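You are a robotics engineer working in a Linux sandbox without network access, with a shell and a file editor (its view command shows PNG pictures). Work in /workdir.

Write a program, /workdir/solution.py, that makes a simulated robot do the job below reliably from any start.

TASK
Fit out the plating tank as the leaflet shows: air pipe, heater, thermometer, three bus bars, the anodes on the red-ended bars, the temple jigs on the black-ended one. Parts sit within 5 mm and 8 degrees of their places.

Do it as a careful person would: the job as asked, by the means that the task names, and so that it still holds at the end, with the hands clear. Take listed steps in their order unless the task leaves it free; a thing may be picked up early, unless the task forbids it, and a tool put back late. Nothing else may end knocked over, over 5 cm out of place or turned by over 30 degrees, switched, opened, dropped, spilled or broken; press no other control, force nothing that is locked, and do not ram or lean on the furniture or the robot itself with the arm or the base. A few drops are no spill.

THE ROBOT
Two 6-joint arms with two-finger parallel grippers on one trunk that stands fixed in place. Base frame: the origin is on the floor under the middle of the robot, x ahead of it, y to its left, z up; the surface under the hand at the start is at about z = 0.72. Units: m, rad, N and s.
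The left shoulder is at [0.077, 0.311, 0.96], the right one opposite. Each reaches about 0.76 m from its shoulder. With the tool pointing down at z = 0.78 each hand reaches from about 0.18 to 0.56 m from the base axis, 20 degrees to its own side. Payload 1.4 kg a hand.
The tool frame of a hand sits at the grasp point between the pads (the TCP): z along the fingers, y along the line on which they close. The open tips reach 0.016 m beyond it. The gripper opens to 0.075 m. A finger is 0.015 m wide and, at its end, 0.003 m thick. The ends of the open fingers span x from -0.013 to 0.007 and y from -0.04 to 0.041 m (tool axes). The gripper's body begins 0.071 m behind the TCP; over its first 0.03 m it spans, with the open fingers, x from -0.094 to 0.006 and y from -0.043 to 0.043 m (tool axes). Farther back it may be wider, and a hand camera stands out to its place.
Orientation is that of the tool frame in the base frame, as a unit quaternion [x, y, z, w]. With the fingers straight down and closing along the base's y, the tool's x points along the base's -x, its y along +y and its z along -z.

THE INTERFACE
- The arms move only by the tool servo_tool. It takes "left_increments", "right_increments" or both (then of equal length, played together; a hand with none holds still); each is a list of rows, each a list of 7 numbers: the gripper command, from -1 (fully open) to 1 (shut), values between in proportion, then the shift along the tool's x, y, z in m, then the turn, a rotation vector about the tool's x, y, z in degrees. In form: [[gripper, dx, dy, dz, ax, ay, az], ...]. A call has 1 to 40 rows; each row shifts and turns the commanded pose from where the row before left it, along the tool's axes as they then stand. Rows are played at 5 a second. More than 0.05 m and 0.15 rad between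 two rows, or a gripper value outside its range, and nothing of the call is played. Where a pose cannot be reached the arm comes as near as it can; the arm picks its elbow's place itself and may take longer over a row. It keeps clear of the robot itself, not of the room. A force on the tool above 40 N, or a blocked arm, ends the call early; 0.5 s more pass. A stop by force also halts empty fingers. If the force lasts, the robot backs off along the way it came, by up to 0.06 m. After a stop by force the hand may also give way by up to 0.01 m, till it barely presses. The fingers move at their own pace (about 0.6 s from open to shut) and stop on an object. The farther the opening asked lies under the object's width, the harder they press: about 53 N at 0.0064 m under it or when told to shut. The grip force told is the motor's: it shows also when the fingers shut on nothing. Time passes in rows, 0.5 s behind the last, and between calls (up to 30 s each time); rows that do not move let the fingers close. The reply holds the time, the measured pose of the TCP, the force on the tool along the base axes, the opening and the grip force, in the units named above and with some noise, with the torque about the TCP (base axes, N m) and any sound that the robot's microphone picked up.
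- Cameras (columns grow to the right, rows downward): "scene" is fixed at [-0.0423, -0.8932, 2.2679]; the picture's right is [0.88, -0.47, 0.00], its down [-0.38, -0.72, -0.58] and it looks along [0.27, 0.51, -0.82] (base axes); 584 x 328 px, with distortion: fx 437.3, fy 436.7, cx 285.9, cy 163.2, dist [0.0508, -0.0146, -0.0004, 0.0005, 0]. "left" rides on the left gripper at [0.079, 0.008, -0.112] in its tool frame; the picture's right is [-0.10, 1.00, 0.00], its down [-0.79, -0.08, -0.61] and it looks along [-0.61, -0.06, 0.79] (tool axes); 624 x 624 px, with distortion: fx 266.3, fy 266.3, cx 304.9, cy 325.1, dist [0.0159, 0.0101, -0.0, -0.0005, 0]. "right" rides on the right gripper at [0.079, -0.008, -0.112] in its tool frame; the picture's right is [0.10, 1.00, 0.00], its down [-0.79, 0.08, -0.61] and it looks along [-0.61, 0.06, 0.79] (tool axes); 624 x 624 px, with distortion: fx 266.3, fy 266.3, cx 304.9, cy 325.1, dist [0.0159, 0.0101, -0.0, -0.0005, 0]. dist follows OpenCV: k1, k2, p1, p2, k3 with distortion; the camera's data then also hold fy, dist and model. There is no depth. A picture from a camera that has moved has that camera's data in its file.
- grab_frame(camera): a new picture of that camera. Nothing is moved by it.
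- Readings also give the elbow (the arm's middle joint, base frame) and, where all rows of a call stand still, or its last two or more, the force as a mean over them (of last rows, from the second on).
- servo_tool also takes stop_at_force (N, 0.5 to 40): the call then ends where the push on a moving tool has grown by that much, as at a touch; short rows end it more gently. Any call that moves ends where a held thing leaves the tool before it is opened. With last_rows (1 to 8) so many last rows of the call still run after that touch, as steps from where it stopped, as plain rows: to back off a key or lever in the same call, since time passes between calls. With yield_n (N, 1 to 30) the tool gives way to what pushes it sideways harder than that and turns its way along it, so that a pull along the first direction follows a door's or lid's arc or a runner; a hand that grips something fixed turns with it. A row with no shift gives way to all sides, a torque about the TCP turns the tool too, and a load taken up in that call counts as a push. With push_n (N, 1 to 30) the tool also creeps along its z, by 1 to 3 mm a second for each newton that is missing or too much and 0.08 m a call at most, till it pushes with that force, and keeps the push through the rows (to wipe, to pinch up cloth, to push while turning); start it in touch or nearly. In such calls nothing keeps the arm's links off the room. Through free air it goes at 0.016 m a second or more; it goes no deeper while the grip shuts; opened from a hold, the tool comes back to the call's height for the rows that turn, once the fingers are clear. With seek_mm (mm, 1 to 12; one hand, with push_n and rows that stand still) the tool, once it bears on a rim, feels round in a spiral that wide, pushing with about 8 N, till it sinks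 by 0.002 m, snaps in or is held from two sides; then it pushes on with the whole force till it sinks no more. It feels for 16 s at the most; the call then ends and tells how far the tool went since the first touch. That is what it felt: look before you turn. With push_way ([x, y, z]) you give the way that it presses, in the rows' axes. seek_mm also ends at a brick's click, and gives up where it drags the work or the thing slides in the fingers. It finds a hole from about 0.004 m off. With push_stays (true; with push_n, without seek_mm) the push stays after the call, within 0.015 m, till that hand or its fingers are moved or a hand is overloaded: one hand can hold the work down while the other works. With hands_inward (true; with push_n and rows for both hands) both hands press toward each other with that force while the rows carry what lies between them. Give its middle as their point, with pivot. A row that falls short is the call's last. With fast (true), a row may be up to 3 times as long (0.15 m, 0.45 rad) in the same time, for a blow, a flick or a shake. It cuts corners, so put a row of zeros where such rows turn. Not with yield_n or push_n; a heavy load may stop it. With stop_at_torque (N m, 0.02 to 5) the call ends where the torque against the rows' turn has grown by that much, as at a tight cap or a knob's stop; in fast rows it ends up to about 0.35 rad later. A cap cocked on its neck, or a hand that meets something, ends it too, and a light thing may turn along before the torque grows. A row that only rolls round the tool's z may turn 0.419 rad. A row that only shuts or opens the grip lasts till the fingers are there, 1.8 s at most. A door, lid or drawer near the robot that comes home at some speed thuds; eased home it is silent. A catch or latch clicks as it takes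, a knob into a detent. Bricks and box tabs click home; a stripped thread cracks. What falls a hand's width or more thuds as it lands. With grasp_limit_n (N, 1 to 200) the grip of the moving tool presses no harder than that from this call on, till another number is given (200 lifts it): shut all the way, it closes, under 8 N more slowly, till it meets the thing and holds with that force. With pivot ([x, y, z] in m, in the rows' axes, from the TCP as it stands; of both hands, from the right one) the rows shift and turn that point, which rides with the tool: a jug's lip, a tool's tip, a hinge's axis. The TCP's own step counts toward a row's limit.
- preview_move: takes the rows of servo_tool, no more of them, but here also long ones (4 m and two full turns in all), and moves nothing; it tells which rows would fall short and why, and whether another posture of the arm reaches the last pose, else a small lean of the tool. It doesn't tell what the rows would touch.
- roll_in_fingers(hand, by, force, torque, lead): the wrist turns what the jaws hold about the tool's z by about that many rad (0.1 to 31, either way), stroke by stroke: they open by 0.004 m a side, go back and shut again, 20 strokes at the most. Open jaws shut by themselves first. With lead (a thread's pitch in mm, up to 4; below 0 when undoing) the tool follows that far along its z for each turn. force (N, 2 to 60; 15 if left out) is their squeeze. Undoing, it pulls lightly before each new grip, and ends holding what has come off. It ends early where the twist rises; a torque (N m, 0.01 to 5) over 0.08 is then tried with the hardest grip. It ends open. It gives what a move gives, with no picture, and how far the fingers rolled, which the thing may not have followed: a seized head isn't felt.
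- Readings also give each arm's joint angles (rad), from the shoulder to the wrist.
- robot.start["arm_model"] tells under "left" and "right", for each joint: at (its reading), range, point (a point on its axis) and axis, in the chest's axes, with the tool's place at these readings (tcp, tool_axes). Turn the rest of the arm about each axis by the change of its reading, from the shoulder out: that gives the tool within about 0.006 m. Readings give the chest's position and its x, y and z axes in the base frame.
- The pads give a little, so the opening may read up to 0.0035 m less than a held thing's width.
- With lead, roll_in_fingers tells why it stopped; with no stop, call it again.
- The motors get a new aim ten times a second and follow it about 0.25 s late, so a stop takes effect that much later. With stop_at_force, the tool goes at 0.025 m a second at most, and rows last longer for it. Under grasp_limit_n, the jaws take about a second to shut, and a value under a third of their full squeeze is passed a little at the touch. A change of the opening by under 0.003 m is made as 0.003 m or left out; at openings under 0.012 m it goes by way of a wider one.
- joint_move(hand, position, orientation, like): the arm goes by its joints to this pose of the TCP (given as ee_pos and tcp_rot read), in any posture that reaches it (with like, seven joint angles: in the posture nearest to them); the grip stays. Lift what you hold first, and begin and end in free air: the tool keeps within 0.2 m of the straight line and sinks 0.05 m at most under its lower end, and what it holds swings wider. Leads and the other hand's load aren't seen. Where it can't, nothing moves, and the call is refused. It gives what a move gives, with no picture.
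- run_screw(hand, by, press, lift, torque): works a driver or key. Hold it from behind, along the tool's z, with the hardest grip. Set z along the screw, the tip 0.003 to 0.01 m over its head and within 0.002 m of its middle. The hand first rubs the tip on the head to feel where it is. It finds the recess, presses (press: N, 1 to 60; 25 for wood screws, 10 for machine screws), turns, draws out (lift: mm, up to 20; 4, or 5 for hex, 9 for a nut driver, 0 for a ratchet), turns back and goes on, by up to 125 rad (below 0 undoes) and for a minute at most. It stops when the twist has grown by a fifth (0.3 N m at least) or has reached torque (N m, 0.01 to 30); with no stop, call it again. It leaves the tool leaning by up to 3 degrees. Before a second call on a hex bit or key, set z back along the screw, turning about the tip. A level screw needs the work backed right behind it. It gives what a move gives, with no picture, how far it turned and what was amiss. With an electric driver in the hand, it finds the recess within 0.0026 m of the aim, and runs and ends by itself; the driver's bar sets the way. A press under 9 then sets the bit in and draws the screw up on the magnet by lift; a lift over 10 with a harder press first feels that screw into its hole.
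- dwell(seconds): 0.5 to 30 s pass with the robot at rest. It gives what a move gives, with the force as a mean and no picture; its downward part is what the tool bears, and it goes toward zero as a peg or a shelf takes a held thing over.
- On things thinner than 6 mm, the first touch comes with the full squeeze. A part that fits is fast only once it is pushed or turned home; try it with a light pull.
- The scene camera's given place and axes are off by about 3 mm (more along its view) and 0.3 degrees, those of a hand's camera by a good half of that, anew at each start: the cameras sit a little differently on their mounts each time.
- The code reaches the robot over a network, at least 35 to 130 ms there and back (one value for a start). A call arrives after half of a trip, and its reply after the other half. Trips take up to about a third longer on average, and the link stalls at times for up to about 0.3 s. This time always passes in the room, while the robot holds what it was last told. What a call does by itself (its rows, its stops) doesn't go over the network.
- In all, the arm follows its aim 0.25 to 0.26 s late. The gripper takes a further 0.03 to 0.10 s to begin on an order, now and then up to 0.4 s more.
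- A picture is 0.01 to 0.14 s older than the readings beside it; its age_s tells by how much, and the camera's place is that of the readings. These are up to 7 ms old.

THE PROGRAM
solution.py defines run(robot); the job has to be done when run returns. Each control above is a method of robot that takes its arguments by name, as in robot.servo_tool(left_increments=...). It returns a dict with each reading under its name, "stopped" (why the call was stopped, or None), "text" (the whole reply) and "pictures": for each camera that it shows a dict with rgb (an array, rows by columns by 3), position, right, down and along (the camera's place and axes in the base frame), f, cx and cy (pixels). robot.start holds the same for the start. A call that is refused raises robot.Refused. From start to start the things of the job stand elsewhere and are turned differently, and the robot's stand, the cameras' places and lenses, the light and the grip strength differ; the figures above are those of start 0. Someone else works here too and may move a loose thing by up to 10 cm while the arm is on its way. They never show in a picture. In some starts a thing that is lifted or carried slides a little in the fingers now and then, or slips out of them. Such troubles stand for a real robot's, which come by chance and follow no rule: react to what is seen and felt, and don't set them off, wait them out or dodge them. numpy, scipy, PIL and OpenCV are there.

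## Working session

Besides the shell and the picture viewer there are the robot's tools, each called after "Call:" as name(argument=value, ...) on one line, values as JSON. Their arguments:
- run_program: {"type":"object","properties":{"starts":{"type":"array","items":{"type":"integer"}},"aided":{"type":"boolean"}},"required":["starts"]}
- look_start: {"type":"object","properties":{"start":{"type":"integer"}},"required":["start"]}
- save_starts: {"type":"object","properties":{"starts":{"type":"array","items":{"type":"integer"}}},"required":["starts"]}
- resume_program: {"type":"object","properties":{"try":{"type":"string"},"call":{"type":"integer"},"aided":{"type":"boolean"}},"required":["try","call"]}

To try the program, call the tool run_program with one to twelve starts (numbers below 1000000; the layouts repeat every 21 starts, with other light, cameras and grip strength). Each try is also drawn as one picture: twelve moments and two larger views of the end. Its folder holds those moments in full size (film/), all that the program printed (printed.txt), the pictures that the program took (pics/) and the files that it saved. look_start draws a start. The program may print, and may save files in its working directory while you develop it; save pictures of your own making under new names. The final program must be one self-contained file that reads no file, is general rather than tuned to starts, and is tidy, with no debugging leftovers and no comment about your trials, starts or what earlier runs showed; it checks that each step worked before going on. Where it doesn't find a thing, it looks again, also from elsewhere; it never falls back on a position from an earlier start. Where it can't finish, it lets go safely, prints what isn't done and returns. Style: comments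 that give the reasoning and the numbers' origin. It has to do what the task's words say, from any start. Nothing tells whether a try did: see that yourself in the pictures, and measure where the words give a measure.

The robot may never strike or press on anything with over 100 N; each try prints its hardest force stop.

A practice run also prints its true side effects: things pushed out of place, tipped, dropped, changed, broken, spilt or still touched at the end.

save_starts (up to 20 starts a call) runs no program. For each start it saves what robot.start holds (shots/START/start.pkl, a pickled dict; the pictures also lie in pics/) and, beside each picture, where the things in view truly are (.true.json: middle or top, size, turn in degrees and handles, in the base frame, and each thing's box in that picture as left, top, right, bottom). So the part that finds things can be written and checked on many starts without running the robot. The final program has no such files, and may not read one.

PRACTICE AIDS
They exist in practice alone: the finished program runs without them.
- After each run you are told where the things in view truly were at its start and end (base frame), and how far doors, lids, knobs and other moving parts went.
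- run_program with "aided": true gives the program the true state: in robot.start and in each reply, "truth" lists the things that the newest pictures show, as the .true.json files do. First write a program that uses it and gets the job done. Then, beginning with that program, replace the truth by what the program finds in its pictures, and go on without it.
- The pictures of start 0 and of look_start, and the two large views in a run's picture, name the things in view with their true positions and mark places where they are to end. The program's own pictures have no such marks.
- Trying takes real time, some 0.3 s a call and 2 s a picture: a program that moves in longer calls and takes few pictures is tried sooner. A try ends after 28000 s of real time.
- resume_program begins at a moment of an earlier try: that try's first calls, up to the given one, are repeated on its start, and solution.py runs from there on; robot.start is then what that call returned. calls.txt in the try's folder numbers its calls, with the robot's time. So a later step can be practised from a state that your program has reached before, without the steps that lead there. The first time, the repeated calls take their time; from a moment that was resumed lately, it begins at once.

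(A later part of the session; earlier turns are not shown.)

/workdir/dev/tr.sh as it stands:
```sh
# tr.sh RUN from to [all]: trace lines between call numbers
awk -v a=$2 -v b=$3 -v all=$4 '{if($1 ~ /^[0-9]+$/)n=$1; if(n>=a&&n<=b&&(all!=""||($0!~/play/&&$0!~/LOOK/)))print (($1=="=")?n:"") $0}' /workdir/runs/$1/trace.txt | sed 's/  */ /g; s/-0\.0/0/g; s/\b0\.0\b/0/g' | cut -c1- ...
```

Call:
run_program(starts=[44,47,48,50], aided=true)

```text
start 44: the program ran to its end; ended at 3489 s after 1912 calls; force stops 0; side effects: none; picture: runs/025_start44/film.png
truly, at the start (base frame, m): plating tank middle [0.568, -0.096, 0.779], turned -85.0 degrees; air pipe middle [0.369, -0.376, 0.797], turned -85.0 degrees; rod heater middle [0.378, 0.228, 0.799], turned -61.0 degrees; stem thermometer middle [0.402, 0.184, 0.795], turned -61.0 degrees; red-ended bus bar middle [0.38, -0.095, 0.74], turned -95.0 degrees; black-ended bus bar middle [0.35, -0.092, 0.74], turned -95.0 degrees; red-ended bus bar middle [0.41, -0.098, 0.74], turned -95.0 degrees; nickel anode middle [0.494, 0.211, 0.805], turned -80.0 degrees; nickel anode middle [0.506, 0.138, 0.805], turned -80.0 degrees; nickel anode middle [0.563, 0.223, 0.805], turned -80.0 degrees; nickel anode middle [0.575, 0.15, 0.805], turned -80.0 degrees; temple jig middle [0.495, -0.331, 0.805], turned -99.0 degrees; temple jig middle [0.564, -0.342, 0.805], turned -99.0 degrees; bar rest middle [0.38, -0.095, 0.729], turned -95.0 degrees; heater holder middle [0.39, 0.206, 0.772], turned -61.0 degrees; jig stand middle [0.53, -0.337, 0.78], turned -99.0 degrees
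truly, at the end (base frame, m): plating tank middle [0.568, -0.096, 0.779], turned -85.0 degrees; air pipe middle [0.565, -0.082, 0.805], turned -86.0 degrees; rod heater middle [0.584, 0.018, 0.813], turned -84.0 degrees; stem thermometer middle [0.605, -0.205, 0.809], turned -86.0 degrees; red-ended bus bar middle [0.519, -0.1, 0.838], turned -85.0 degrees; black-ended bus bar middle [0.569, -0.097, 0.838], turned -85.0 degrees; red-ended bus bar middle [0.616, -0.089, 0.838], turned -84.0 degrees; nickel anode middle [0.622, -0.041, 0.789], turned -82.0 degrees; nickel anode middle [0.52, 0.132, 0.742], turned -86.0 degrees; nickel anode middle [0.515, -0.051, 0.813], turned -85.0 degrees; nickel anode middle [0.543, -0.149, 0.787], turned -84.0 degrees; temple jig middle [0.583, -0.14, 0.787], turned -106.0 degrees; temple jig middle [0.564, -0.342, 0.805], turned -99.0 degrees; heater holder middle [0.39, 0.205, 0.772], turned -61.0 degrees; jig stand middle [0.53, -0.337, 0.78], turned -99.0 degrees; anode stand middle [0.533, 0.181, 0.78], turned -79.0 degrees
Not done: far right anode, far left anode, near right anode, left jig.
worst 108.9 mm; moved plati 0/0, heate 1/0, jig s 0/0; calls 1912

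start 47: the program ran to its end; ended at 4265 s after 1853 calls; force stops 0; side effects: none; picture: runs/025_start47/film.png
truly, at the start (base frame, m): plating tank middle [0.551, -0.099, 0.779], turned -95.0 degrees; air pipe middle [0.375, -0.407, 0.797], turned -93.0 degrees; rod heater middle [0.406, 0.205, 0.799], turned -120.0 degrees; stem thermometer middle [0.381, 0.161, 0.795], turned -120.0 degrees; red-ended bus bar middle [0.36, -0.088, 0.74], turned -91.0 degrees; black-ended bus bar middle [0.33, -0.088, 0.74], turned -91.0 degrees; red-ended bus bar middle [0.39, -0.088, 0.74], turned -91.0 degrees; nickel anode middle [0.55, 0.236, 0.805], turned -118.0 degrees; nickel anode middle [0.516, 0.171, 0.805], turned -118.0 degrees; nickel anode middle [0.613, 0.204, 0.805], turned -118.0 degrees; nickel anode middle [0.578, 0.138, 0.805], turned -118.0 degrees; temple jig middle [0.504, -0.365, 0.805], turned -86.0 degrees; temple jig middle [0.574, -0.36, 0.805], turned -86.0 degrees; bar rest middle [0.36, -0.088, 0.729], turned -91.0 degrees; jig stand middle [0.539, -0.363, 0.78], turned -86.0 degrees; heater holder middle [0.393, 0.183, 0.772], turned -120.0 degrees
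truly, at the end (base frame, m): plating tank middle [0.55, -0.099, 0.779], turned -95.0 degrees; air pipe middle [0.543, -0.083, 0.807], turned -97.0 degrees; rod heater middle [0.587, 0.009, 0.813], turned -96.0 degrees; stem thermometer middle [0.566, -0.211, 0.809], turned -96.0 degrees; red-ended bus bar middle [0.503, -0.092, 0.838], turned -95.0 degrees; black-ended bus bar middle [0.55, -0.098, 0.838], turned -96.0 degrees; red-ended bus bar middle [0.599, -0.102, 0.838], turned -95.0 degrees; nickel anode middle [0.491, 0.032, 0.838], turned 173.0 degrees; nickel anode middle [0.546, -0.061, 0.749], turned -38.0 degrees; nickel anode middle [0.508, -0.044, 0.813], turned -95.0 degrees; nickel anode middle [0.513, -0.062, 0.752], turned -173.0 degrees; temple jig middle [0.544, -0.157, 0.813], turned -96.0 degrees; temple jig middle [0.577, -0.098, 0.789], turned -96.0 degrees; jig stand middle [0.539, -0.363, 0.78], turned -86.0 degrees; heater holder middle [0.393, 0.183, 0.772], turned -120.0 degrees; anode stand middle [0.564, 0.187, 0.78], turned -118.0 degrees
Not done: far right anode, far left anode, near right anode, left jig.
worst 121.7 mm; moved plati 1/0, jig s 0/0, heate 0/0; calls 1853

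start 48: the program ran to its end; ended at 5534 s after 2637 calls; force stops 0; side effects: pt anode was dropped, not set down; pt anode was dropped, not set down; pt jig was dropped, not set down; picture: runs/025_start48/film.png
truly, at the start (base frame, m): plating tank middle [0.567, -0.068, 0.779], turned -89.0 degrees; air pipe middle [0.387, -0.36, 0.797], turned -81.0 degrees; rod heater middle [0.388, 0.242, 0.799], turned -95.0 degrees; stem thermometer middle [0.383, 0.192, 0.795], turned -95.0 degrees; red-ended bus bar middle [0.38, -0.081, 0.74], turned -90.0 degrees; black-ended bus bar middle [0.35, -0.081, 0.74], turned -90.0 degrees; red-ended bus bar middle [0.41, -0.081, 0.74], turned -90.0 degrees; nickel anode middle [0.494, 0.262, 0.805], turned -83.0 degrees; nickel anode middle [0.503, 0.189, 0.805], turned -83.0 degrees; nickel anode middle [0.564, 0.271, 0.805], turned -83.0 degrees; nickel anode middle [0.573, 0.197, 0.805], turned -83.0 degrees; temple jig middle [0.546, -0.357, 0.805], turned -53.0 degrees; temple jig middle [0.602, -0.315, 0.805], turned -53.0 degrees; bar rest middle [0.38, -0.081, 0.729], turned -90.0 degrees; heater holder middle [0.386, 0.217, 0.772], turned -95.0 degrees; jig stand middle [0.574, -0.335, 0.78], turned -53.0 degrees
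truly, at the end (base frame, m): plating tank middle [0.567, -0.068, 0.779], turned -89.0 degrees; air pipe middle [0.565, -0.052, 0.805], turned -90.0 degrees; rod heater middle [0.591, 0.042, 0.813], turned -88.0 degrees; stem thermometer middle [0.594, -0.178, 0.809], turned -91.0 degrees; red-ended bus bar middle [0.518, -0.068, 0.838], turned -89.0 degrees; black-ended bus bar middle [0.568, -0.066, 0.838], turned -89.0 degrees; red-ended bus bar middle [0.615, -0.065, 0.838], turned -89.0 degrees; nickel anode middle [0.621, -0.017, 0.789], turned -89.0 degrees; nickel anode middle [0.528, -0.01, 0.784], turned -89.0 degrees; nickel anode middle [0.516, -0.016, 0.786], turned -88.0 degrees; nickel anode middle [0.633, 0.216, 0.733], turned -47.0 degrees; temple jig middle [0.567, -0.127, 0.813], turned -89.0 degrees; temple jig middle [0.564, -0.015, 0.816], turned -90.0 degrees; heater holder middle [0.384, 0.217, 0.772], turned -94.0 degrees; jig stand middle [0.574, -0.335, 0.78], turned -53.0 degrees; anode stand middle [0.53, 0.228, 0.78], turned -84.0 degrees
Not done: far right anode, far left anode, near right anode, near left anode, left jig.
worst 106.1 mm; moved plati 0/0, heate 2/1, jig s 0/0; calls 2637

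start 50: the program ran to its end; ended at 4657 s after 2455 calls; force stops 0; side effects: pt anode was dropped, not set down; pt jig was dropped, not set down; pt anode was dropped, not set down; picture: runs/025_start50/film.png
truly, at the start (base frame, m): plating tank middle [0.553, -0.085, 0.779], turned -97.0 degrees; air pipe middle [0.385, -0.349, 0.797], turned -83.0 degrees; rod heater middle [0.359, 0.238, 0.799], turned -82.0 degrees; stem thermometer middle [0.366, 0.189, 0.795], turned -82.0 degrees; red-ended bus bar middle [0.373, -0.056, 0.74], turned -82.0 degrees; black-ended bus bar middle [0.343, -0.06, 0.74], turned -82.0 degrees; red-ended bus bar middle [0.402, -0.052, 0.74], turned -82.0 degrees; nickel anode middle [0.495, 0.215, 0.805], turned -70.0 degrees; nickel anode middle [0.52, 0.145, 0.805], turned -70.0 degrees; nickel anode middle [0.561, 0.239, 0.805], turned -70.0 degrees; nickel anode middle [0.586, 0.169, 0.805], turned -70.0 degrees; temple jig middle [0.52, -0.336, 0.805], turned -112.0 degrees; temple jig middle [0.585, -0.363, 0.805], turned -112.0 degrees; heater holder middle [0.362, 0.214, 0.772], turned -82.0 degrees; bar rest middle [0.373, -0.056, 0.729], turned -82.0 degrees; anode stand middle [0.54, 0.192, 0.78], turned -70.0 degrees
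truly, at the end (base frame, m): plating tank middle [0.553, -0.085, 0.779], turned -96.0 degrees; air pipe middle [0.552, -0.069, 0.809], turned -91.0 degrees; rod heater middle [0.592, 0.022, 0.813], turned -97.0 degrees; stem thermometer middle [0.566, -0.198, 0.809], turned -97.0 degrees; red-ended bus bar middle [0.504, -0.079, 0.838], turned -96.0 degrees; black-ended bus bar middle [0.552, -0.083, 0.838], turned -97.0 degrees; red-ended bus bar middle [0.6, -0.089, 0.838], turned -96.0 degrees; nickel anode middle [0.509, -0.031, 0.813], turned -96.0 degrees; nickel anode middle [0.499, -0.14, 0.735], turned -5.0 degrees; nickel anode middle [0.627, -0.044, 0.849], turned -96.0 degrees; nickel anode middle [0.585, 0.168, 0.805], turned -70.0 degrees; temple jig middle [0.545, -0.143, 0.813], turned -96.0 degrees; temple jig middle [0.557, -0.035, 0.813], turned -97.0 degrees; heater holder middle [0.363, 0.213, 0.772], turned -83.0 degrees; jig stand middle [0.553, -0.349, 0.78], turned -112.0 degrees; anode stand middle [0.54, 0.192, 0.78], turned -70.0 degrees
Not done: far right anode, far left anode, near right anode, near left anode, left jig.
worst 107.8 mm; moved plati 0/1, heate 1/-1, anode 0/0; calls 2455
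```

```bash
cd /workdir; for r in 44 47 48 50; do echo "== $r"; grep -E "SAY|FELL|GONE" runs/025_start$r/trace.txt | cut -c1-200; done
```

```text
== 44
550 SAY Trying again: the anode has fallen out of the hand.
573 FELL anode n545 row 0/5 from[-1 0 73] -> [11 12 -63] yaw -6 tilt 90 z 0.742 found err [0 -0 0] tilt 90
573 SAY Trying again: no hand reaches with the anode.
593 SAY Trying again: no hand reaches with the anode.
615 SAY Trying again: no hand reaches with the anode.
635 SAY Trying again: no hand reaches with the anode.
657 SAY Trying again: no hand reaches with the anode.
677 SAY Trying again: no hand reaches with the anode.
699 SAY Trying again: no hand reaches with the anode.
719 SAY Trying again: no hand reaches with the anode.
741 SAY Trying again: no hand reaches with the anode.
761 SAY Trying again: no hand reaches with the anode.
783 SAY Trying again: no hand reaches with the anode.
783 GONE far right anode: the anode would not go into its place
855 SAY Trying again: the anode has fallen out of the hand.
879 FELL anode n848 row 0/5 to[-1 -1 23] -> [-1 -2 0] yaw 0 tilt 5 z 0.813 found err [0 1 0] tilt 5
928 SAY Trying again: the anode has fallen out of the hand.
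950 FELL anode n922 row 0/5 to[1 -2 113] -> [0 8 -24] yaw 2 tilt 17 z 0.789 found err [-0 0 -0] tilt 17
950 SAY Trying again: no hand reaches with the anode.
970 SAY Trying again: no hand reaches with the anode.
992 SAY Trying again: no hand reaches with the anode.
1012 SAY Trying again: no hand reaches with the anode.
1034 SAY Trying again: no hand reaches with the anode.
1054 SAY Trying again: no hand reaches with the anode.
1076 SAY Trying again: no hand reaches with the anode.
1096 SAY Trying again: no hand reaches with the anode.
1118 SAY Trying again: no hand reaches with the anode.
1138 SAY Trying again: no hand reaches with the anode.
1138 GONE far left anode: the anode would not go into its place
1231 SAY Trying again: the anode is held up on its way in.
1285 SAY Trying again: something is in the fingers' way.
1340 SAY Trying again: the anode has fallen out of the hand.
1361 FELL anode n1337 row 0/5 to[-1 3 115] -> [1 19 -25] yaw -2 tilt 24 z 0.788 found err [0 1 0] tilt 24
1371 SAY Trying again: something is in the fingers' way.
1392 SAY Trying again: something is in the fingers' way.
1408 SAY Trying again: something is in the fingers' way.
1428 SAY Trying again: something is in the fingers' way.
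1451 SAY Trying again: something is in the fingers' way.
1467 SAY Trying again: something is in the fingers' way.
1481 SAY Trying again: something is in the fingers' way.
1495 SAY Trying again: something is in the fingers' way.
1500 GONE near right anode: the anode would not go into its place
1592 SAY Trying again: the anode has slid in the fingers.
1645 SAY Trying again: something is in the fingers' way.
1657 SAY Trying again: something is in the fingers' way.
1738 SAY Trying again: the jig has fallen out of the hand.
1763 FELL jig n1731 row 0/5 to[-11 2 45] -> [-16 10 -26] yaw -21 tilt 29 z 0.787 found err [-87 27 -81] tilt 62
1763 SAY Trying again: no hand reaches with the jig.
1776 SAY Trying again: the jig has been moved.
1785 SAY Trying again: something is in the fingers' way.
1796 SAY Trying again: something is in the fingers' way.
1808 SAY Trying again: something is in the fingers' way.
1820 SAY Trying again: something is in the fingers' way.
1831 SAY Trying again: something is in the fingers' way.
1842 SAY Trying again: something is in the fingers' way.
1853 SAY Trying again: something is in the fingers' way.
1864 SAY Trying again: something is in the fingers' way.
1875 SAY Trying again: something is in the fingers' way.
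1886 SAY Trying again: something is in the fingers' way.
1897 SAY Trying again: something is in the fingers' way.
1908 SAY Trying again: something is in the fingers' way.
1910 GONE left jig: the jig would not go into its place
1911 SAY Not done: far right anode, far left anode, near right anode, left jig.
1912 SAY worst 108.9 mm; moved plati 0/0, heate 1/0, jig s 0/0; calls 1912
== 47
59 SAY Trying again: the air pipe is held up on its way in.
69 SAY Trying again: the air pipe is held up on its way in.
584 SAY Trying again: the anode has fallen out of the hand.
606 FELL anode n573 row 0/5 to[-0 5 104] -> [1 -0 11] yaw 1 tilt 23 z 0.824 LOST
606 GONE far right anode: the anode is not to be seen
648 SAY Trying again: the anode has fallen out of the hand.
668 FELL anode n645 row 24/30 to[-285 18 92] -> [-68 -20 25] yaw 274 tilt 91 z 0.838 found err [1 0 -1] tilt 91
668 SAY Trying again: no hand reaches with the anode.
690 SAY Trying again: no hand reaches with the anode.
710 SAY Trying again: no hand reaches with the anode.
732 SAY Trying again: no hand reaches with the anode.
752 SAY Trying again: no hand reaches with the anode.
774 SAY Trying again: no hand reaches with the anode.
794 SAY Trying again: no hand reaches with the anode.
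816 SAY Trying again: no hand reaches with the anode.
836 SAY Trying again: no hand reaches with the anode.
858 SAY Trying again: no hand reaches with the anode.
878 SAY Trying again: no hand reaches with the anode.
878 GONE far left anode: the anode would not go into its place
938 SAY Trying again: the anode has fallen out of the hand.
960 FELL anode n932 row 0/5 to[0 2 75] -> [18 13 -59] yaw -69 tilt 79 z 0.754 found err [27 -88 -85] tilt 90
960 SAY Trying again: no hand reaches with the anode.
982 SAY Trying again: no hand reaches with the anode.
1002 SAY Trying again: no hand reaches with the anode.
1024 SAY Trying again: no hand reaches with the anode.
1044 SAY Trying again: no hand reaches with the anode.
1066 SAY Trying again: no hand reaches with the anode.
1086 SAY Trying again: no hand reaches with the anode.
1108 SAY Trying again: no hand reaches with the anode.
1128 SAY Trying again: no hand reaches with the anode.
1150 SAY Trying again: no hand reaches with the anode.
1170 SAY Trying again: no hand reaches with the anode.
1170 GONE near right anode: the anode would not go into its place
1270 SAY Trying again: the anode is held up on its way in.
1275 SAY Trying again: the anode has slid in the fingers.
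1386 SAY Trying again: the jig has fallen out of the hand.
1409 FELL jig n1381 row 0/5 to[-11 3 96] -> [-13 -2 -0] yaw 0 tilt 3 z 0.813 found err [0 1 -1] tilt 3
1495 SAY Trying again: the jig has fallen out of the hand.
1518 FELL jig n1487 row 0/5 to[-11 2 101] -> [-11 -1 -0] yaw 0 tilt 1 z 0.813 found err [-0 0 -0] tilt 2
1683 SAY Trying again: the jig has fallen out of the hand.
1706 FELL jig n1680 row 19/24 to[319 47 98] -> [57 25 -24] yaw 0 tilt 16 z 0.789 found err [-81 54 -69] tilt 59
1706 SAY Trying again: no hand reaches with the jig.
1716 SAY Trying again: no hand reaches with the jig.
1726 SAY Trying again: no hand reaches with the jig.
1736 SAY Trying again: no hand reaches with the jig.
1746 SAY Trying again: no hand reaches with the jig.
1756 SAY Trying again: no hand reaches with the jig.
1766 SAY Trying again: no hand reaches with the jig.
1788 SAY Trying again: no hand reaches with the jig.
1808 SAY Trying again: no hand reaches with the jig.
1830 SAY Trying again: no hand reaches with the jig.
1850 SAY Trying again: no hand reaches with the jig.
1850 GONE left jig: the jig would not go into its place
1852 SAY Not done: far right anode, far left anode, near right anode, left jig.
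1853 SAY worst 121.7 mm; moved plati 1/0, jig s 0/0, heate 0/0; calls 1853
== 48
629 SAY Trying again: the anode has fallen out of the hand.
652 FELL anode n626 row 0/5 from[1 5 103] -> [-7 9 -29] yaw -23 tilt 34 z 0.784 found err [1 0 -0] tilt 34
652 SAY Trying again: no hand reaches with the anode.
672 SAY Trying again: no hand reaches with the anode.
694 SAY Trying again: no hand reaches with the anode.
714 SAY Trying again: no hand reaches with the anode.
736 SAY Trying again: no hand reaches with the anode.
756 SAY Trying again: no hand reaches with the anode.
778 SAY Trying again: no hand reaches with the anode.
798 SAY Trying again: no hand reaches with the anode.
820 SAY Trying again: no hand reaches with the anode.
840 SAY Trying again: no hand reaches with the anode.
840 GONE far right anode: the anode would not go into its place
902 SAY Trying again: the anode has fallen out of the hand.
925 FELL anode n893 row 0/5 to[1 -6 107] -> [1 7 -24] yaw 0 tilt 20 z 0.789 found err [95 -6 5] tilt 34
925 SAY Trying again: no hand reaches with the anode.
947 SAY Trying again: no hand reaches with the anode.
967 SAY Trying again: no hand reaches with the anode.
989 SAY Trying again: no hand reaches with the anode.
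1009 SAY Trying again: no hand reaches with the anode.
1031 SAY Trying again: no hand reaches with the anode.
1051 SAY Trying again: no hand reaches with the anode.
1073 SAY Trying again: no hand reaches with the anode.
1093 SAY Trying again: no hand reaches with the anode.
1115 SAY Trying again: no hand reaches with the anode.
1135 SAY Trying again: no hand reaches with the anode.
1135 GONE far left anode: the anode would not go into its place
1232 SAY Trying again: the anode is held up on its way in.
1237 SAY Trying again: the anode has slid in the fingers.
1279 SAY Trying again: the anode is held up on its way in.
1320 SAY Trying again: the anode has slid in the fingers.
1363 SAY Trying again: the anode is held up on its way in.
1404 SAY Trying again: the anode is held up on its way in.
1444 SAY Trying again: the anode is held up on its way in.
1484 SAY Trying again: the anode is held up on its way in.
1524 SAY Trying again: the anode is held up on its way in.
1565 SAY Trying again: the anode is held up on its way in.
1609 SAY Trying again: the anode is held up on its way in.
1651 SAY Trying again: the anode is held up on its way in.
1651 GONE near right anode: the anode would not go into its place
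1808 SAY Trying again: the anode has fallen out of the hand.
1830 FELL anode n1799 row 0/5 to[-1 3 88] -> [-0 -7 -27] yaw 0 tilt 28 z 0.786 found err [-107 -1 -3] tilt 20
1830 SAY Trying again: no hand reaches with the anode.
1852 SAY Trying again: no hand reaches with the anode.
1872 SAY Trying again: no hand reaches with the anode.
1894 SAY Trying again: no hand reaches with the anode.
1914 SAY Trying again: no hand reaches with the anode.
1936 SAY Trying again: no hand reaches with the anode.
1956 SAY Trying again: no hand reaches with the anode.
1978 SAY Trying again: no hand reaches with the anode.
1998 SAY Trying again: no hand reaches with the anode.
2020 SAY Trying again: no hand reaches with the anode.
2040 SAY Trying again: no hand reaches with the anode.
2040 GONE near left anode: the anode would not go into its place
2118 SAY Trying again: the jig has fallen out of the hand.
2144 FELL jig n2112 row 0/5 to[-8 1 39] -> [-10 -1 0] yaw 0 tilt 3 z 0.813 found err [0 1 -0] tilt 3
2217 SAY Trying again: the jig has fallen out of the hand.
2240 FELL jig n2210 row 0/5 to[-11 3 87] -> [-12 -1 0] yaw 0 tilt 3 z 0.813 found err [-0 0 0] tilt 3
2412 SAY Trying again: the jig has fallen out of the hand.
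2435 FELL jig n2409 row 0/5 to[11 2 112] -> [7 -3 3] yaw 0 tilt 10 z 0.816 found err [-89 -44 -53] tilt 59
2435 SAY Trying again: no hand reaches with the jig.
2455 SAY Trying again: no hand reaches with the jig.
2477 SAY Trying again: no hand reaches with the jig.
2497 SAY Trying again: no hand reaches with the jig.
2519 SAY Trying again: no hand reaches with the jig.
2539 SAY Trying again: no hand reaches with the jig.
2551 SAY Trying again: no hand reaches with the jig.
2571 SAY Trying again: no hand reaches with the jig.
2593 SAY Trying again: no hand reaches with the jig.
2613 SAY Trying again: no hand reaches with the jig.
2635 SAY Trying again: no hand reaches with the jig.
2635 GONE left jig: the jig would not go into its place
2636 SAY Not done: far right anode, far left anode, near right anode, near left anode, left jig.
2637 SAY worst 106.1 mm; moved plati 0/0, heate 2/1, jig s 0/0; calls 2637
== 50
590 SAY Trying again: the anode has fallen out of the hand.
614 FELL anode n580 row 0/5 to[-0 -1 18] -> [1 -3 0] yaw 0 tilt 5 z 0.813 found err [0 -0 -0] tilt 5
659 SAY Trying again: the anode has fallen out of the hand.
682 FELL anode n656 row 3/11 from[1 3 107] -> [113 0 -78] yaw 90 tilt 81 z 0.735 found err [1 -0 0] tilt 85
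682 SAY Trying again: no hand reaches with the anode.
702 SAY Trying again: no hand reaches with the anode.
724 GONE far right anode: the anode is not to be seen
762 SAY Trying again: the anode has fallen out of the hand.
782 FELL anode n758 row 0/5 from[-0 1 83] -> [-5 -2 0] yaw 0 tilt 5 z 0.805 found err [-1 0 0] tilt 5
834 SAY Trying again: the anode has fallen out of the hand.
854 FELL anode n831 row 0/5 to[0 4 115] -> [1 17 -26] yaw 0 tilt 25 z 0.787 found err [1 1 -1] tilt 26
908 SAY Trying again: the anode has slid in the fingers.
911 SAY Trying again: the tank is not where it was.
919 SAY Trying again: the tank is not where it was.
933 SAY Trying again: the tank is not where it was.
947 SAY Trying again: the tank is not where it was.
961 SAY Trying again: the tank is not where it was.
975 SAY Trying again: the tank is not where it was.
989 SAY Trying again: the tank is not where it was.
1003 SAY Trying again: the tank is not where it was.
1053 GONE far left anode: the anode would not go into its place
1134 SAY Trying again: the anode is held up on its way in.
1137 SAY Trying again: the anode has slid in the fingers.
1162 SAY Trying again: the anode has slid in the fingers.
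1205 SAY Trying again: the anode is held up on its way in.
1243 SAY Trying again: the anode is held up on its way in.
1282 SAY Trying again: the anode is held up on its way in.
1325 SAY Trying again: the anode is held up on its way in.
1368 SAY Trying again: the anode is held up on its way in.
1405 SAY Trying again: the anode is held up on its way in.
1448 SAY Trying again: the anode is held up on its way in.
1487 SAY Trying again: the anode is held up on its way in.
1528 SAY Trying again: the anode is held up on its way in.
1528 GONE near right anode: the anode would not go into its place
1620 SAY Trying again: the anode has fallen out of the hand.
1640 FELL anode n1613 row 0/5 to[-1 -2 125] -> [2 -1 0] yaw 0 tilt 5 z 0.813 found err [-117 13 -35] tilt 114
1640 SAY Trying again: no hand reaches with the anode.
1662 SAY Trying again: no hand reaches with the anode.
1682 SAY Trying again: no hand reaches with the anode.
1704 SAY Trying again: no hand reaches with the anode.
1724 SAY Trying again: no hand reaches with the anode.
1746 SAY Trying again: no hand reaches with the anode.
1766 SAY Trying again: no hand reaches with the anode.
1788 SAY Trying again: no hand reaches with the anode.
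1808 SAY Trying again: no hand reaches with the anode.
1830 SAY Trying again: no hand reaches with the anode.
1850 SAY Trying again: no hand reaches with the anode.
1850 GONE near left anode: the anode would not go into its place
1923 SAY Trying again: the jig has fallen out of the hand.
1948 FELL jig n1917 row 0/5 to[-10 0 76] -> [-11 -0 0] yaw 0 tilt 1 z 0.813 found err [0 1 -0] tilt 2
2019 SAY Trying again: the jig has fallen out of the hand.
2042 FELL jig n2013 row 0/5 to[-16 0 125] -> [-17 1 0] yaw 0 tilt 3 z 0.813 found err [1 -0 0] tilt 3
2230 SAY Trying again: the jig has fallen out of the hand.
2253 FELL jig n2226 row 0/5 to[11 2 93] -> [11 -1 0] yaw 0 tilt 2 z 0.813 found err [-99 42 -54] tilt 60
2253 SAY Trying again: no hand reaches with the jig.
2263 SAY Trying again: no hand reaches with the jig.
2285 SAY Trying again: no hand reaches with the jig.
2305 SAY Trying again: no hand reaches with the jig.
2327 SAY Trying again: no hand reaches with the jig.
2347 SAY Trying again: no hand reaches with the jig.
2369 SAY Trying again: no hand reaches with the jig.
2389 SAY Trying again: no hand reaches with the jig.
2411 SAY Trying again: no hand reaches with the jig.
2431 SAY Trying again: no hand reaches with the jig.
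2453 SAY Trying again: no hand reaches with the jig.
2453 GONE left jig: the jig would not go into its place
2454 SAY Not done: far right anode, far left anode, near right anode, near left anode, left jig.
2455 SAY worst 107.8 mm; moved plati 0/1, heate 1/-1, anode 0/0; calls 2455
```

```bash
cd /workdir; bash dev/tr.sh 025_start47 20 110 | cut -c1-220; grep SCORE runs/025_start47/trace.txt | cut -c1-300
```

```text
21 = air pipe 0.87 grip[0 -1.0 80.1][-0.3 -0.2 -0.1] true[0 0.3 -0.4] tilt 0
24 = air pipe 0.83 grip[1.1 -2.5 37.0][-0.1 -0.1 0.2] true[-0.2 0.4 -0.3] tilt 0
34 = air pipe 0.86 grip[0.8 4.7 1.8][1.0 -0.3 0.4] true[-0.1 0.4 -0.3] tilt 0
42 = air pipe 0.82 grip[-0.8 -0.5 -2.4][0.3 0.6 0.2] true[-0.1 -0.5 -0.9] tilt 0
48 = air pipe 0.88 grip[-0.7 -0.2 -2.4][0.3 0.6 0.2] true[0.3 -0.2 -1.2] tilt 1
48 PUT air pipe tank u 0 v 0 lean 0
52 = air pipe 0.76 seat[-2.2 -0.4 137.8][-0.2 0.1 0.2] sd[0.4 0.5 0.5] grip[0.1 -0.4 -1.8][0.5 0.4 0.2] true[-1.9 -0.9 -0.3] tilt 0
59 = air pipe 0.78 seat[-0.8 0.5 132.2][-0.1 -0.2 -0.2] sd[0.3 0.4 0.4] grip[0.2 -0.4 -1.6][0.5 0.3 0.1] true[-1.5 -1.0 -0.7] tilt 0
59 SAY Trying again: the air pipe is held up on its way in.
59 PUT air pipe tank u 0 v 0 lean 0
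62 = air pipe 0.77 seat[-1.3 -0.6 135.7][-0.3 0 0] sd[0.4 0.5 0.4] grip[0.5 -0.4 -1.4][0.6 0.3 0.1] true[-1.6 -1.2 -0.2] tilt 0
69 = air pipe 0.76 seat[-3.7 1.8 134.7][0.2 0.5 0.1] sd[0.3 0.4 0.4] grip[0.5 -0.4 -1.3][0.6 0.3 0.1] true[-2.3 -1.8 -0.3] tilt 1
69 SAY Trying again: the air pipe is held up on its way in.
69 PUT air pipe tank u 0 v 0 lean 0
72 = air pipe 0.77 seat[-1.8 -0.6 138.2][0 0.2 0.1] sd[0.4 0.4 0.4] grip[0.5 -0.4 -1.2][0.6 0.3 0.1] true[-2.2 -1.6 -0.7] tilt 0
78 = air pipe 0.77 seat[-0.7 0 126.2][-0.3 -0.4 0.1] sd[0.3 0.4 0.4] grip[0.6 -0.5 -1.2][0.7 0.3 0.1] true[-2.0 -2.2 -0.6] tilt 0
86 = air pipe 0.75 seat[-2.2 0.8 60.3][-0.1 -0.4 0.1] sd[0.2 0.3 0.3] grip[0.7 -0.6 -1.2][0.6 0.2 0.1] true[-1.8 -1.5 -0.7] tilt 0
94 = air pipe 0.78 seat[-1.2 0.9 20.7][-0.2 -0.6 0] sd[0.2 0.3 0.3] grip[0.7 -0.6 -1.2][0.6 0.2 0.1] true[-2.1 -1.9 -0.1] tilt 0
104 = air pipe 0.70 seat[-1.2 1.1 0.2][-0.1 -0.5 -0.1] sd[0.3 0.3 0.3] grip[0.7 -0.6 -1.2][0.6 0.2 0.1] true[-2.2 -1.7 -0.6] tilt 0
SCORE air pipe[0.2 -6.9 1.9] y-2 t7 | heater[-0.0 0.6 -0.0] y-1 t0 | thermometer[-1.0 0.6 1.7] y-1 t0 | far red bar[-1.7 1.1 0.3] y0 t0 | black bar[-1.0 -0.1 0.3] y-1 t0 | near red bar[-2.5 0.5 0.3] y0 t0 | far right anode[-87.4 -55.8 -63.6] y57 t88 | far left anode[12.6 -55.8 -63.6] y57 t88 | near 
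```

```bash
cd /workdir; bash dev/tr.sh 025_start44 1625 1690 all | cut -c1-220
```

```text
 1625 l play1 at [519 -46 875] miss [-0.2 -0.2 -0.9] [0.7 0.6 0.1] trim [-1.8 -1.3 -0.6] F [-1 0 2] w 17.3 
 1626 l play1 at [520 -47 874] miss [0.2 -1.0 1.0] [0.5 0.5 0] trim [-1.5 -1.4 -0.3] F [-3 3 1] w 17.3 
 1628 LOOK l tank 0.68 anode 0.61
1628 = anode 0.70 seat[0.6 -0.6 0.7][-0.3 0.5 0.1] sd[0.1 0.4 0.2] grip[0.3 0.8 13.1][2.6 -1.2 0.5] true[0.9 0.6 -0.5] tilt 1
 1629 l play2 at [522 -49 875] miss [2.8 -3.1 2.2] [-0.1 -0.3 0.1] trim [-1.5 -1.4 -0.3] F [-1 2 1] w 34.2 
 1630 l play1 at [524 -52 883] miss [2.1 -3.2 -0.6] [-0.2 -0.5 0] trim [-2.6 -0.2 -1.2] F [-2 3 -4] w 34.2 
 1631 l play1 at [523 -50 897] miss [1.0 -1.6 3.7] [-0.2 -0.5 0] trim [-3.5 1.0 -1.0] F [1 0 -5] w 34.2 
 1632 l play1 at [524 -49 904] miss [1.2 -0.4 1.6] [-0.3 -0.5 0.1] trim [-3.9 1.7 -2.2] F [-0 -0 -3] w 34.2 
 1633 l play1 at [523 -48 912] miss [0.9 0 1.4] [-0.2 -0.6 0.2] trim [-4.4 1.8 -2.8] F [-0 0 -4] w 34.2 
 1635 LOOK l tank 0.74 anode 0.86
1635 = anode 0.72 seat[0.7 -0.3 0][-3.5 0.1 0] sd[0.3 0.5 0.2] grip[3.4 -0.4 51.4][6.7 -1.5 0.7] true[0.6 1.1 0.4] tilt 5
1635 PICK jig right az 90 tilt 31 lean 0
 1636 l play32 at [323 415 1025] miss [1.5 0.3 0.7] [-0.2 1.0 0.5] trim [0 0 0] F [1 0 -1] w 34.2 
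 1637 r play18 at [496 -335 941] miss [-1.6 -1.3 4.4] [-0.4 0.3 1.2] trim [0 0 0] F [-0 -1 3] w 34.2 
 1639 LOOK r tank 0.84 jig s 0.73
1639 = jig 0.85 grip[2.9 -1.4 76.5][0.6 -0.4 -0.2] true[0.3 1.7 0.3] tilt 1
 1640 r play1 at [495 -333 907] miss [-1.9 -0.4 4.5] [-0.3 0.6 1.0] trim [0 0 0] F [-1 0 3] w 34.2 
 1642 LOOK r tank 0.83 jig s 0.84
1642 = jig 0.88 grip[1.0 -0.6 43.0][0.1 -0.3 1.1] true[0.3 1.8 0.2] tilt 1
 1643 r play1 at [498 -333 902] miss [0.4 -1.4 4.1] [-0.2 -0.3 0.9] trim [-0.2 0 -1.2] F [-0 -1 2] w 34.2 
 1644 r play1 at [499 -333 902] miss [1.4 -1.1 3.6] [-0.2 -0.6 1.1] trim [-0.4 0.6 -2.4] F [-2 0 3] w 34.2 
 1645 r play1 at [501 -334 904] miss [1.6 -0.7 2.2] [0.1 -0.2 0.4] trim [0 0 0] F [-1 0 -4] w 34.2 
1645 SAY Trying again: something is in the fingers' way.
 1646 r play1 at [502 -335 918] miss [1.7 -0.6 5.7] [-0.1 -0.8 0.6] trim [-0.7 0.3 -0.9] F [1 1 -4] w 34.2 
 1647 r play1 at [502 -335 925] miss [1.7 -0.6 4.5] [-0.1 -0.8 0.6] trim [-1.4 0.5 -2.1] F [0 -0 -3] w 34.2 
 1648 r play1 at [501 -334 931] miss [0.9 -0.3 2.2] [-0.1 -0.7 0.6] trim [-2.1 0.7 -3.3] F [2 0 -4] w 34.2 
1648 PICK jig right az 90 tilt 31 lean 0
 1649 r play2 at [500 -333 942] miss [2.2 -0.4 5.9] [-0.6 -0.7 1.4] trim [0 0 0] F [-2 -1 -2] w 34.2 
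 1651 LOOK r tank 0.83 jig s 0.84
1651 = jig 0.87 grip[0.2 -0.7 76.0][0.5 -0.3 1.3] true[0.3 1.7 0.1] tilt 1
 1652 r play1 at [495 -333 908] miss [-2.8 0.1 3.8] [-0.3 0.9 1.2] trim [0 0 0] F [-0 -1 2] w 34.2 
 1654 LOOK r tank 0.85 jig s 0.84
1654 = jig 0.87 grip[0.2 -1.0 43.2][0 -0.4 1.3] true[0.4 1.7 0.1] tilt 1
 1655 r play1 at [500 -333 903] miss [2.1 -0.4 4.5] [-0.3 -0.5 0.2] trim [-0.1 0 -1.2] F [0 -0 3] w 34.2 
 1656 r play1 at [499 -333 902] miss [1.8 -0.4 3.3] [-0.3 -0.7 0.2] trim [-0.9 0.2 -2.4] F [1 -2 3] w 34.2 
 1657 r play1 at [500 -334 904] miss [1.0 -1.2 2.2] [0.1 -0.1 -0.2] trim [0 0 0] F [-0 1 -3] w 34.2 
1657 SAY Trying again: something is in the fingers' way.
 1658 r play1 at [504 -336 918] miss [4.2 -1.4 5.8] [-0.1 -1.2 0] trim [-0.4 0.5 -0.9] F [1 -1 -4] w 34.2 
 1659 r play1 at [503 -335 926] miss [2.7 -0.7 5.2] [-0.1 -1.2 -0.1] trim [-1.6 1.0 -2.1] F [1 1 -3] w 34.2 
 1660 r play1 at [501 -334 932] miss [0.9 0.1 3.5] [-0.1 -1.0 0] trim [-2.7 1.4 -3.3] F [0 0 -5] w 34.2 
1660 PICK jig right az 90 tilt 31 lean 0
 1661 r play2 at [500 -333 942] miss [2.1 -0.1 4.9] [-0.2 -0.8 0.3] trim [0 0 0] F [-7 0 -3] w 34.2 
 1663 LOOK r tank 0.83 jig s 0.84
1663 = jig 0.86 grip[0.3 -0.7 75.3][0.5 -0.2 0.1] true[0.4 1.7 0] tilt 1
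 1664 r play1 at [494 -331 905] miss [-2.9 1.2 2.1] [0.1 0.7 0.4] trim [0 0 0] F [-0 -0 3] w 34.2 
 1666 LOOK r tank 0.82 jig s 0.85
1666 = jig 0.89 grip[-1.3 -1.1 40.3][0.1 0.2 0.7] true[0.4 1.7 0] tilt 1
 1667 r play1 at [499 -333 902] miss [2.0 -1.0 2.8] [0.2 -0.4 0.5] trim [0 -0.7 -1.0] F [0 0 3] w 34.2 
 1668 r play1 at [499 -332 897] miss [1.2 0.3 3.3] [0.2 -0.5 0.7] trim [-0.8 -0.3 -2.2] F [-0 0 3] w 34.2 
 1669 r play1 at [499 -333 896] miss [1.2 0 2.0] [0.2 -0.5 0.7] trim [-1.3 -0.4 -3.4] F [-1 -0 3] w 34.2 
 1670 r play1 at [498 -332 891] miss [0.2 0.2 1.5] [0.2 -0.4 0.7] trim [-1.9 -0.4 -4.2] F [0 0 4] w 34.2 
 1671 r play1 at [498 -332 885] miss [0.2 0.9 0.7] [0.3 -0.4 0.9] trim [-2.0 -0.6 -4.8] F [0 -0 3] w 34.2 
 1672 r play1 at [498 -333 879] miss [0.1 -0.3 -0.5] [0.2 -0.3 0.6] trim [-2.0 -1.0 -5.1] F [1 1 4] w 34.2 
 1673 r play1 at [498 -333 875] miss [0.9 -0.3 0.3] [0.2 -0.5 0.7] trim [-2.1 -0.9 -4.9] F [0 0 3] w 34.2 
 1674 r play1 at [498 -333 872] miss [0.2 -0.5 1.2] [0.2 -0.5 0.7] trim [-2.5 -0.8 -5.0] F [0 0 3] w 34.2 
 1675 r play1 at [497 -333 866] miss [-0.2 -0.4 0.6] [0.2 -0.3 0.7] trim [-2.6 -0.6 -5.5] F [0 0 2] w 34.2 
 1677 LOOK r tank 0.78 jig s 0.81
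1677 = jig 0.86 grip[-1.7 0.5 0.7][0.5 0.3 0.9] true[0.5 1.7 -0.1] tilt 1
 1678 r play1 at [497 -336 864] miss [-0.5 -1.1 -1.2] [0.3 -0.6 0.6] trim [-2.7 -0.4 -5.8] F [-1 1 2] w 34.2 
 1679 r play1 at [497 -334 864] miss [-0.2 0.6 -1.3] [0.1 -0.6 0.7] trim [-2.5 0 -5.3] F [-1 0 1] w 34.2 
 1680 r play2 at [497 -335 864] miss [-0.3 -0.6 -1.3] [0 -0.7 0.6] trim [-2.5 0 -5.3] F [3 0 3] w 16.9 
 1682 LOOK r tank 0.78 jig s 0.77
1682 = jig 0.86 grip[-0.1 -0.1 -2.3][0.5 0 -0.8] true[0.6 1.3 -0.6] tilt 1
 1683 r play1 at [496 -336 867] miss [-0.7 -0.7 -1.0] [-0.3 -0.3 0.4] trim [-2.7 0.2 -4.9] F [7 -1 -1] w 16.9 
 1684 r play1 at [495 -336 871] miss [-0.9 -0.4 -0.2] [-0.4 -0.4 0.5] trim [-2.5 0.6 -4.5] F [8 -0 -1] w 16.9 
 1685 r play1 at [496 -336 874] miss [0.2 -0.3 -0.5] [-0.2 -0.5 0.6] trim [-2.4 0.9 -4.4] F [1 -0 -4] w 16.9 
 1686 r play1 at [496 -335 878] miss [-0.3 -0.2 0.9] [-0.4 -0.5 0.6] trim [-2.7 1.1 -4.3] F [6 -0 -2] w 16.9 
 1687 r play1 at [495 -335 881] miss [-1.0 0.4 0.6] [-0.3 -0.6 0.8] trim [-2.9 1.3 -4.7] F [6 -0 -2] w 16.9 
 1688 r play1 at [495 -335 885] miss [-0.7 0.4 0.9] [-0.4 -0.4 0.6] trim [-2.7 1.3 -4.9] F [0 -0 -4] w 16.9 
 1689 r play1 at [495 -335 887] miss [-1.0 0.2 -0.3] [-0.3 -0.2 0.6] trim [-2.7 1.2 -5.4] F [0 -0 -4] w 16.9 
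 1690 r play1 at [495 -335 890] miss [-1.0 0 -0.4] [-0.3 -0.2 0.6] trim [-2.4 1.3 -5.2] F [0 0 -5] w 16.9 
```

```bash
cd /workdir; bash dev/tr.sh 025_start47 48 108 all | cut -c1-170 | grep -v LOOK
```

```text
48 = air pipe 0.88 grip[-0.7 -0.2 -2.4][0.3 0.6 0.2] true[0.3 -0.2 -1.2] tilt 1
48 PUT air pipe tank u 0 v 0 lean 0
 50 r play52 at [537 14 1001] miss [-0.3 1.4 2.3] [0.2 -0.1 0.3] trim [0 0 0] F [-3 -2 -1] w 14.5 
52 = air pipe 0.76 seat[-2.2 -0.4 137.8][-0.2 0.1 0.2] sd[0.4 0.5 0.5] grip[0.1 -0.4 -1.8][0.5 0.4 0.2] true[-1.9 -0.9 -0.3] tilt 0
 53 r play1 at [534 11 992] miss [-1.6 -1.4 -2.3] [-0.5 0.7 -0.1] trim [0.8 -0.7 0.1] F [10 7 2] w 14.5 
 54 r play1 at [535 12 992] miss [-0.9 -1.0 0.3] [-0.6 0.6 -0.2] trim [2.0 0.4 0.7] F [-1 -2 -1] w 14.5 
 55 r play1 at [536 13 991] miss [0.2 0.5 2.8] [-0.3 0.2 -0.2] trim [3.0 1.3 0.3] F [-0 -1 2] w 14.5 
 56 r play1 at [537 14 991] miss [0.5 0.7 2.6] [-0.3 0.2 -0.2] trim [3.3 1.4 -0.9] F [-1 -2 1] w 14.5 
 57 r play1 at [537 14 992] miss [0 0.1 0.6] [0 -0.1 0] trim [2.0 0.4 0.7] F [-2 -2 -1] w 14.5 
59 = air pipe 0.78 seat[-0.8 0.5 132.2][-0.1 -0.2 -0.2] sd[0.3 0.4 0.4] grip[0.2 -0.4 -1.6][0.5 0.3 0.1] true[-1.5 -1.0 -0.7] tilt 0
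59 SAY Trying again: the air pipe is held up on its way in.
59 PUT air pipe tank u 0 v 0 lean 0
 60 r play1 at [536 14 997] miss [0.6 0.5 -0.5] [0 0.1 0] trim [0 0 0] F [5 3 -1] w 14.9 
62 = air pipe 0.77 seat[-1.3 -0.6 135.7][-0.3 0 0] sd[0.4 0.5 0.4] grip[0.5 -0.4 -1.4][0.6 0.3 0.1] true[-1.6 -1.2 -0.2] tilt 0
 63 r play1 at [533 12 993] miss [-1.9 -1.3 -2.6] [-0.3 0.8 0] trim [0.2 -0.4 0.1] F [10 6 3] w 14.9 
 64 r play1 at [534 13 992] miss [-1.4 -0.4 0.3] [0 0.5 0] trim [1.4 0.3 1.0] F [-5 -4 -3] w 14.9 
 65 r play1 at [535 13 992] miss [-0.6 0.3 3.4] [0.1 0.3 0.1] trim [2.4 0.5 0.9] F [-8 -6 -3] w 14.9 
 66 r play1 at [536 13 993] miss [0.4 0.2 3.9] [0.3 0 0] trim [2.9 0.3 -0.3] F [-1 -0 2] w 14.9 
 67 r play1 at [536 14 995] miss [0.7 1.2 2.4] [0.2 -0.2 -0.1] trim [1.4 0.3 1.0] F [-5 -4 -5] w 14.9 
69 = air pipe 0.76 seat[-3.7 1.8 134.7][0.2 0.5 0.1] sd[0.3 0.4 0.4] grip[0.5 -0.4 -1.3][0.6 0.3 0.1] true[-2.3 -1.8 -0.3] tilt 1
69 SAY Trying again: the air pipe is held up on its way in.
69 PUT air pipe tank u 0 v 0 lean 0
 70 r play1 at [536 14 999] miss [0.3 1.3 1.5] [0.3 0 0] trim [0 0 0] F [-5 -4 -3] w 14.9 
72 = air pipe 0.77 seat[-1.8 -0.6 138.2][0 0.2 0.1] sd[0.4 0.4 0.4] grip[0.5 -0.4 -1.2][0.6 0.3 0.1] true[-2.2 -1.6 -0.7] tilt 0
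 73 r play1 at [534 12 995] miss [-0.9 -0.5 1.4] [-0.2 0.3 0] trim [0.3 -0.6 -0.3] F [-5 -4 -2] w 14.9 
 74 r play1 at [534 12 992] miss [-1.1 -1.0 1.2] [-0.4 0.4 0] trim [1.0 -0.2 -1.0] F [1 1 3] w 14.9 
 75 r play1 at [535 13 988] miss [-0.4 -0.4 0] [-0.3 0.4 -0.1] trim [1.8 0.5 -1.7] F [-0 0 2] w 14.9 
 76 r play1 at [535 13 985] miss [0.1 0.3 -0.2] [-0.4 0.4 0] trim [2.3 1.0 -1.9] F [-1 -1 3] w 14.9 
78 = air pipe 0.77 seat[-0.7 0 126.2][-0.3 -0.4 0.1] sd[0.3 0.4 0.4] grip[0.6 -0.5 -1.2][0.7 0.3 0.1] true[-2.0 -2.2 -0.6] tilt 0
 79 r play1 at [534 14 970] miss [-0.8 1.0 -3.4] [-0.6 0.6 0.1] trim [2.5 0.7 -2.2] F [7 5 2] w 14.9 
 80 r play1 at [536 14 962] miss [0.6 0.8 -1.3] [-0.4 0.4 0] trim [3.3 0.9 -1.2] F [3 1 2] w 14.9 
 81 r play1 at [536 14 950] miss [0.5 -0.2 -2.8] [-0.4 0.5 0] trim [3.4 0.9 -1.0] F [1 1 3] w 14.9 
 82 r play1 at [536 13 941] miss [1.2 -0.7 -0.7] [-0.5 0.4 -0.1] trim [3.7 1.4 -0.1] F [0 -1 3] w 14.9 
 83 r play1 at [536 14 930] miss [0.7 -0.5 -0.7] [-0.5 0.5 0] trim [3.6 2.1 -0.1] F [0 -0 3] w 14.9 
 84 r play1 at [536 15 918] miss [1.2 0.5 -1.5] [-0.5 0.5 0] trim [3.8 2.8 -0.2] F [-1 -1 3] w 14.9 
86 = air pipe 0.75 seat[-2.2 0.8 60.3][-0.1 -0.4 0.1] sd[0.2 0.3 0.3] grip[0.7 -0.6 -1.2][0.6 0.2 0.1] true[-1.8 -1.5 -0.7] tilt 0
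 87 r play1 at [536 13 911] miss [0.5 0 -1.5] [-0.5 0.4 0] trim [3.5 2.6 -0.2] F [0 -0 3] w 14.9 
 88 r play1 at [537 15 906] miss [0.7 1.8 -0.2] [-0.5 0.3 0.1] trim [3.6 3.1 0.1] F [-1 0 3] w 14.9 
 89 r play1 at [536 15 898] miss [-0.5 1.7 -1.9] [-0.6 0.4 0] trim [3.6 2.8 -0.2] F [-1 -1 2] w 14.9 
 90 r play1 at [536 15 892] miss [0.2 1.3 -1.4] [-0.5 0.2 -0.1] trim [4.1 2.7 0.2] F [-1 0 2] w 14.9 
 91 r play1 at [538 14 885] miss [1.9 -0.1 -1.4] [-0.6 0.3 -0.1] trim [4.3 2.6 0.4] F [0 0 2] w 14.9 
 92 r play1 at [537 15 879] miss [1.6 1.1 -0.8] [-0.7 0.4 -0.1] trim [3.9 3.2 0.5] F [-0 -1 2] w 14.9 
94 = air pipe 0.78 seat[-1.2 0.9 20.7][-0.2 -0.6 0] sd[0.2 0.3 0.3] grip[0.7 -0.6 -1.2][0.6 0.2 0.1] true[-2.1 -1.9 -0.1] tilt 0
 95 r play1 at [537 15 876] miss [1.1 1.0 -1.1] [-0.7 0.3 -0.1] trim [3.7 2.9 0.4] F [1 -0 3] w 14.9 
 96 r play1 at [538 16 873] miss [1.6 1.9 -1.8] [-0.6 0.4 0] trim [3.5 3.2 0.3] F [0 -0 3] w 14.9 
 97 r play1 at [537 15 870] miss [1.1 1.1 -1.3] [-0.7 0.4 -0.1] trim [3.3 3.0 0.7] F [1 0 3] w 14.9 
 98 r play1 at [538 16 867] miss [1.9 1.9 -2.3] [-0.6 0.4 0] trim [3.3 3.2 0.7] F [-0 -0 4] w 14.9 
 99 r play1 at [537 16 866] miss [1.5 2.4 -0.4] [-0.6 0.4 0] trim [2.9 3.0 1.2] F [0 -0 3] w 14.9 
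 100 r play1 at [537 16 862] miss [0.9 2.4 -1.5] [-0.7 0.4 -0.1] trim [2.7 2.6 1.0] F [0 0 3] w 14.9 
 101 r play1 at [536 16 860] miss [0.6 1.7 -0.9] [-0.7 0.4 -0.1] trim [2.8 2.3 1.1] F [-1 0 3] w 14.9 
 102 r play1 at [537 16 858] miss [1.3 1.4 -0.3] [-0.6 0.3 0] trim [3.0 2.3 0.9] F [-2 -2 3] w 14.9 
104 = air pipe 0.70 seat[-1.2 1.1 0.2][-0.1 -0.5 -0.1] sd[0.3 0.3 0.3] grip[0.7 -0.6 -1.2][0.6 0.2 0.1] true[-2.2 -1.7 -0.6] tilt 0
 105 r play2 at [538 16 858] miss [2.5 1.6 0] [-0.4 0 -0.1] trim [3.0 2.3 0.9] F [-0 0 3] w 31.7 
 106 r play1 at [542 19 869] miss [3.6 3.1 1.7] [0.1 -0.4 0] trim [2.0 1.7 0.9] F [-8 -5 -1] w 31.7 
 107 r play1 at [540 17 875] miss [1.7 1.0 -1.8] [-0.5 0.2 -0.2] trim [0.8 0.5 0.2] F [1 0 -4] w 31.7 
 108 r play1 at [538 15 886] miss [-0.7 -0.9 0.4] [-0.5 0.2 -0.2] trim [0.2 0.1 1.0] F [5 3 -2] w 31.7 
```

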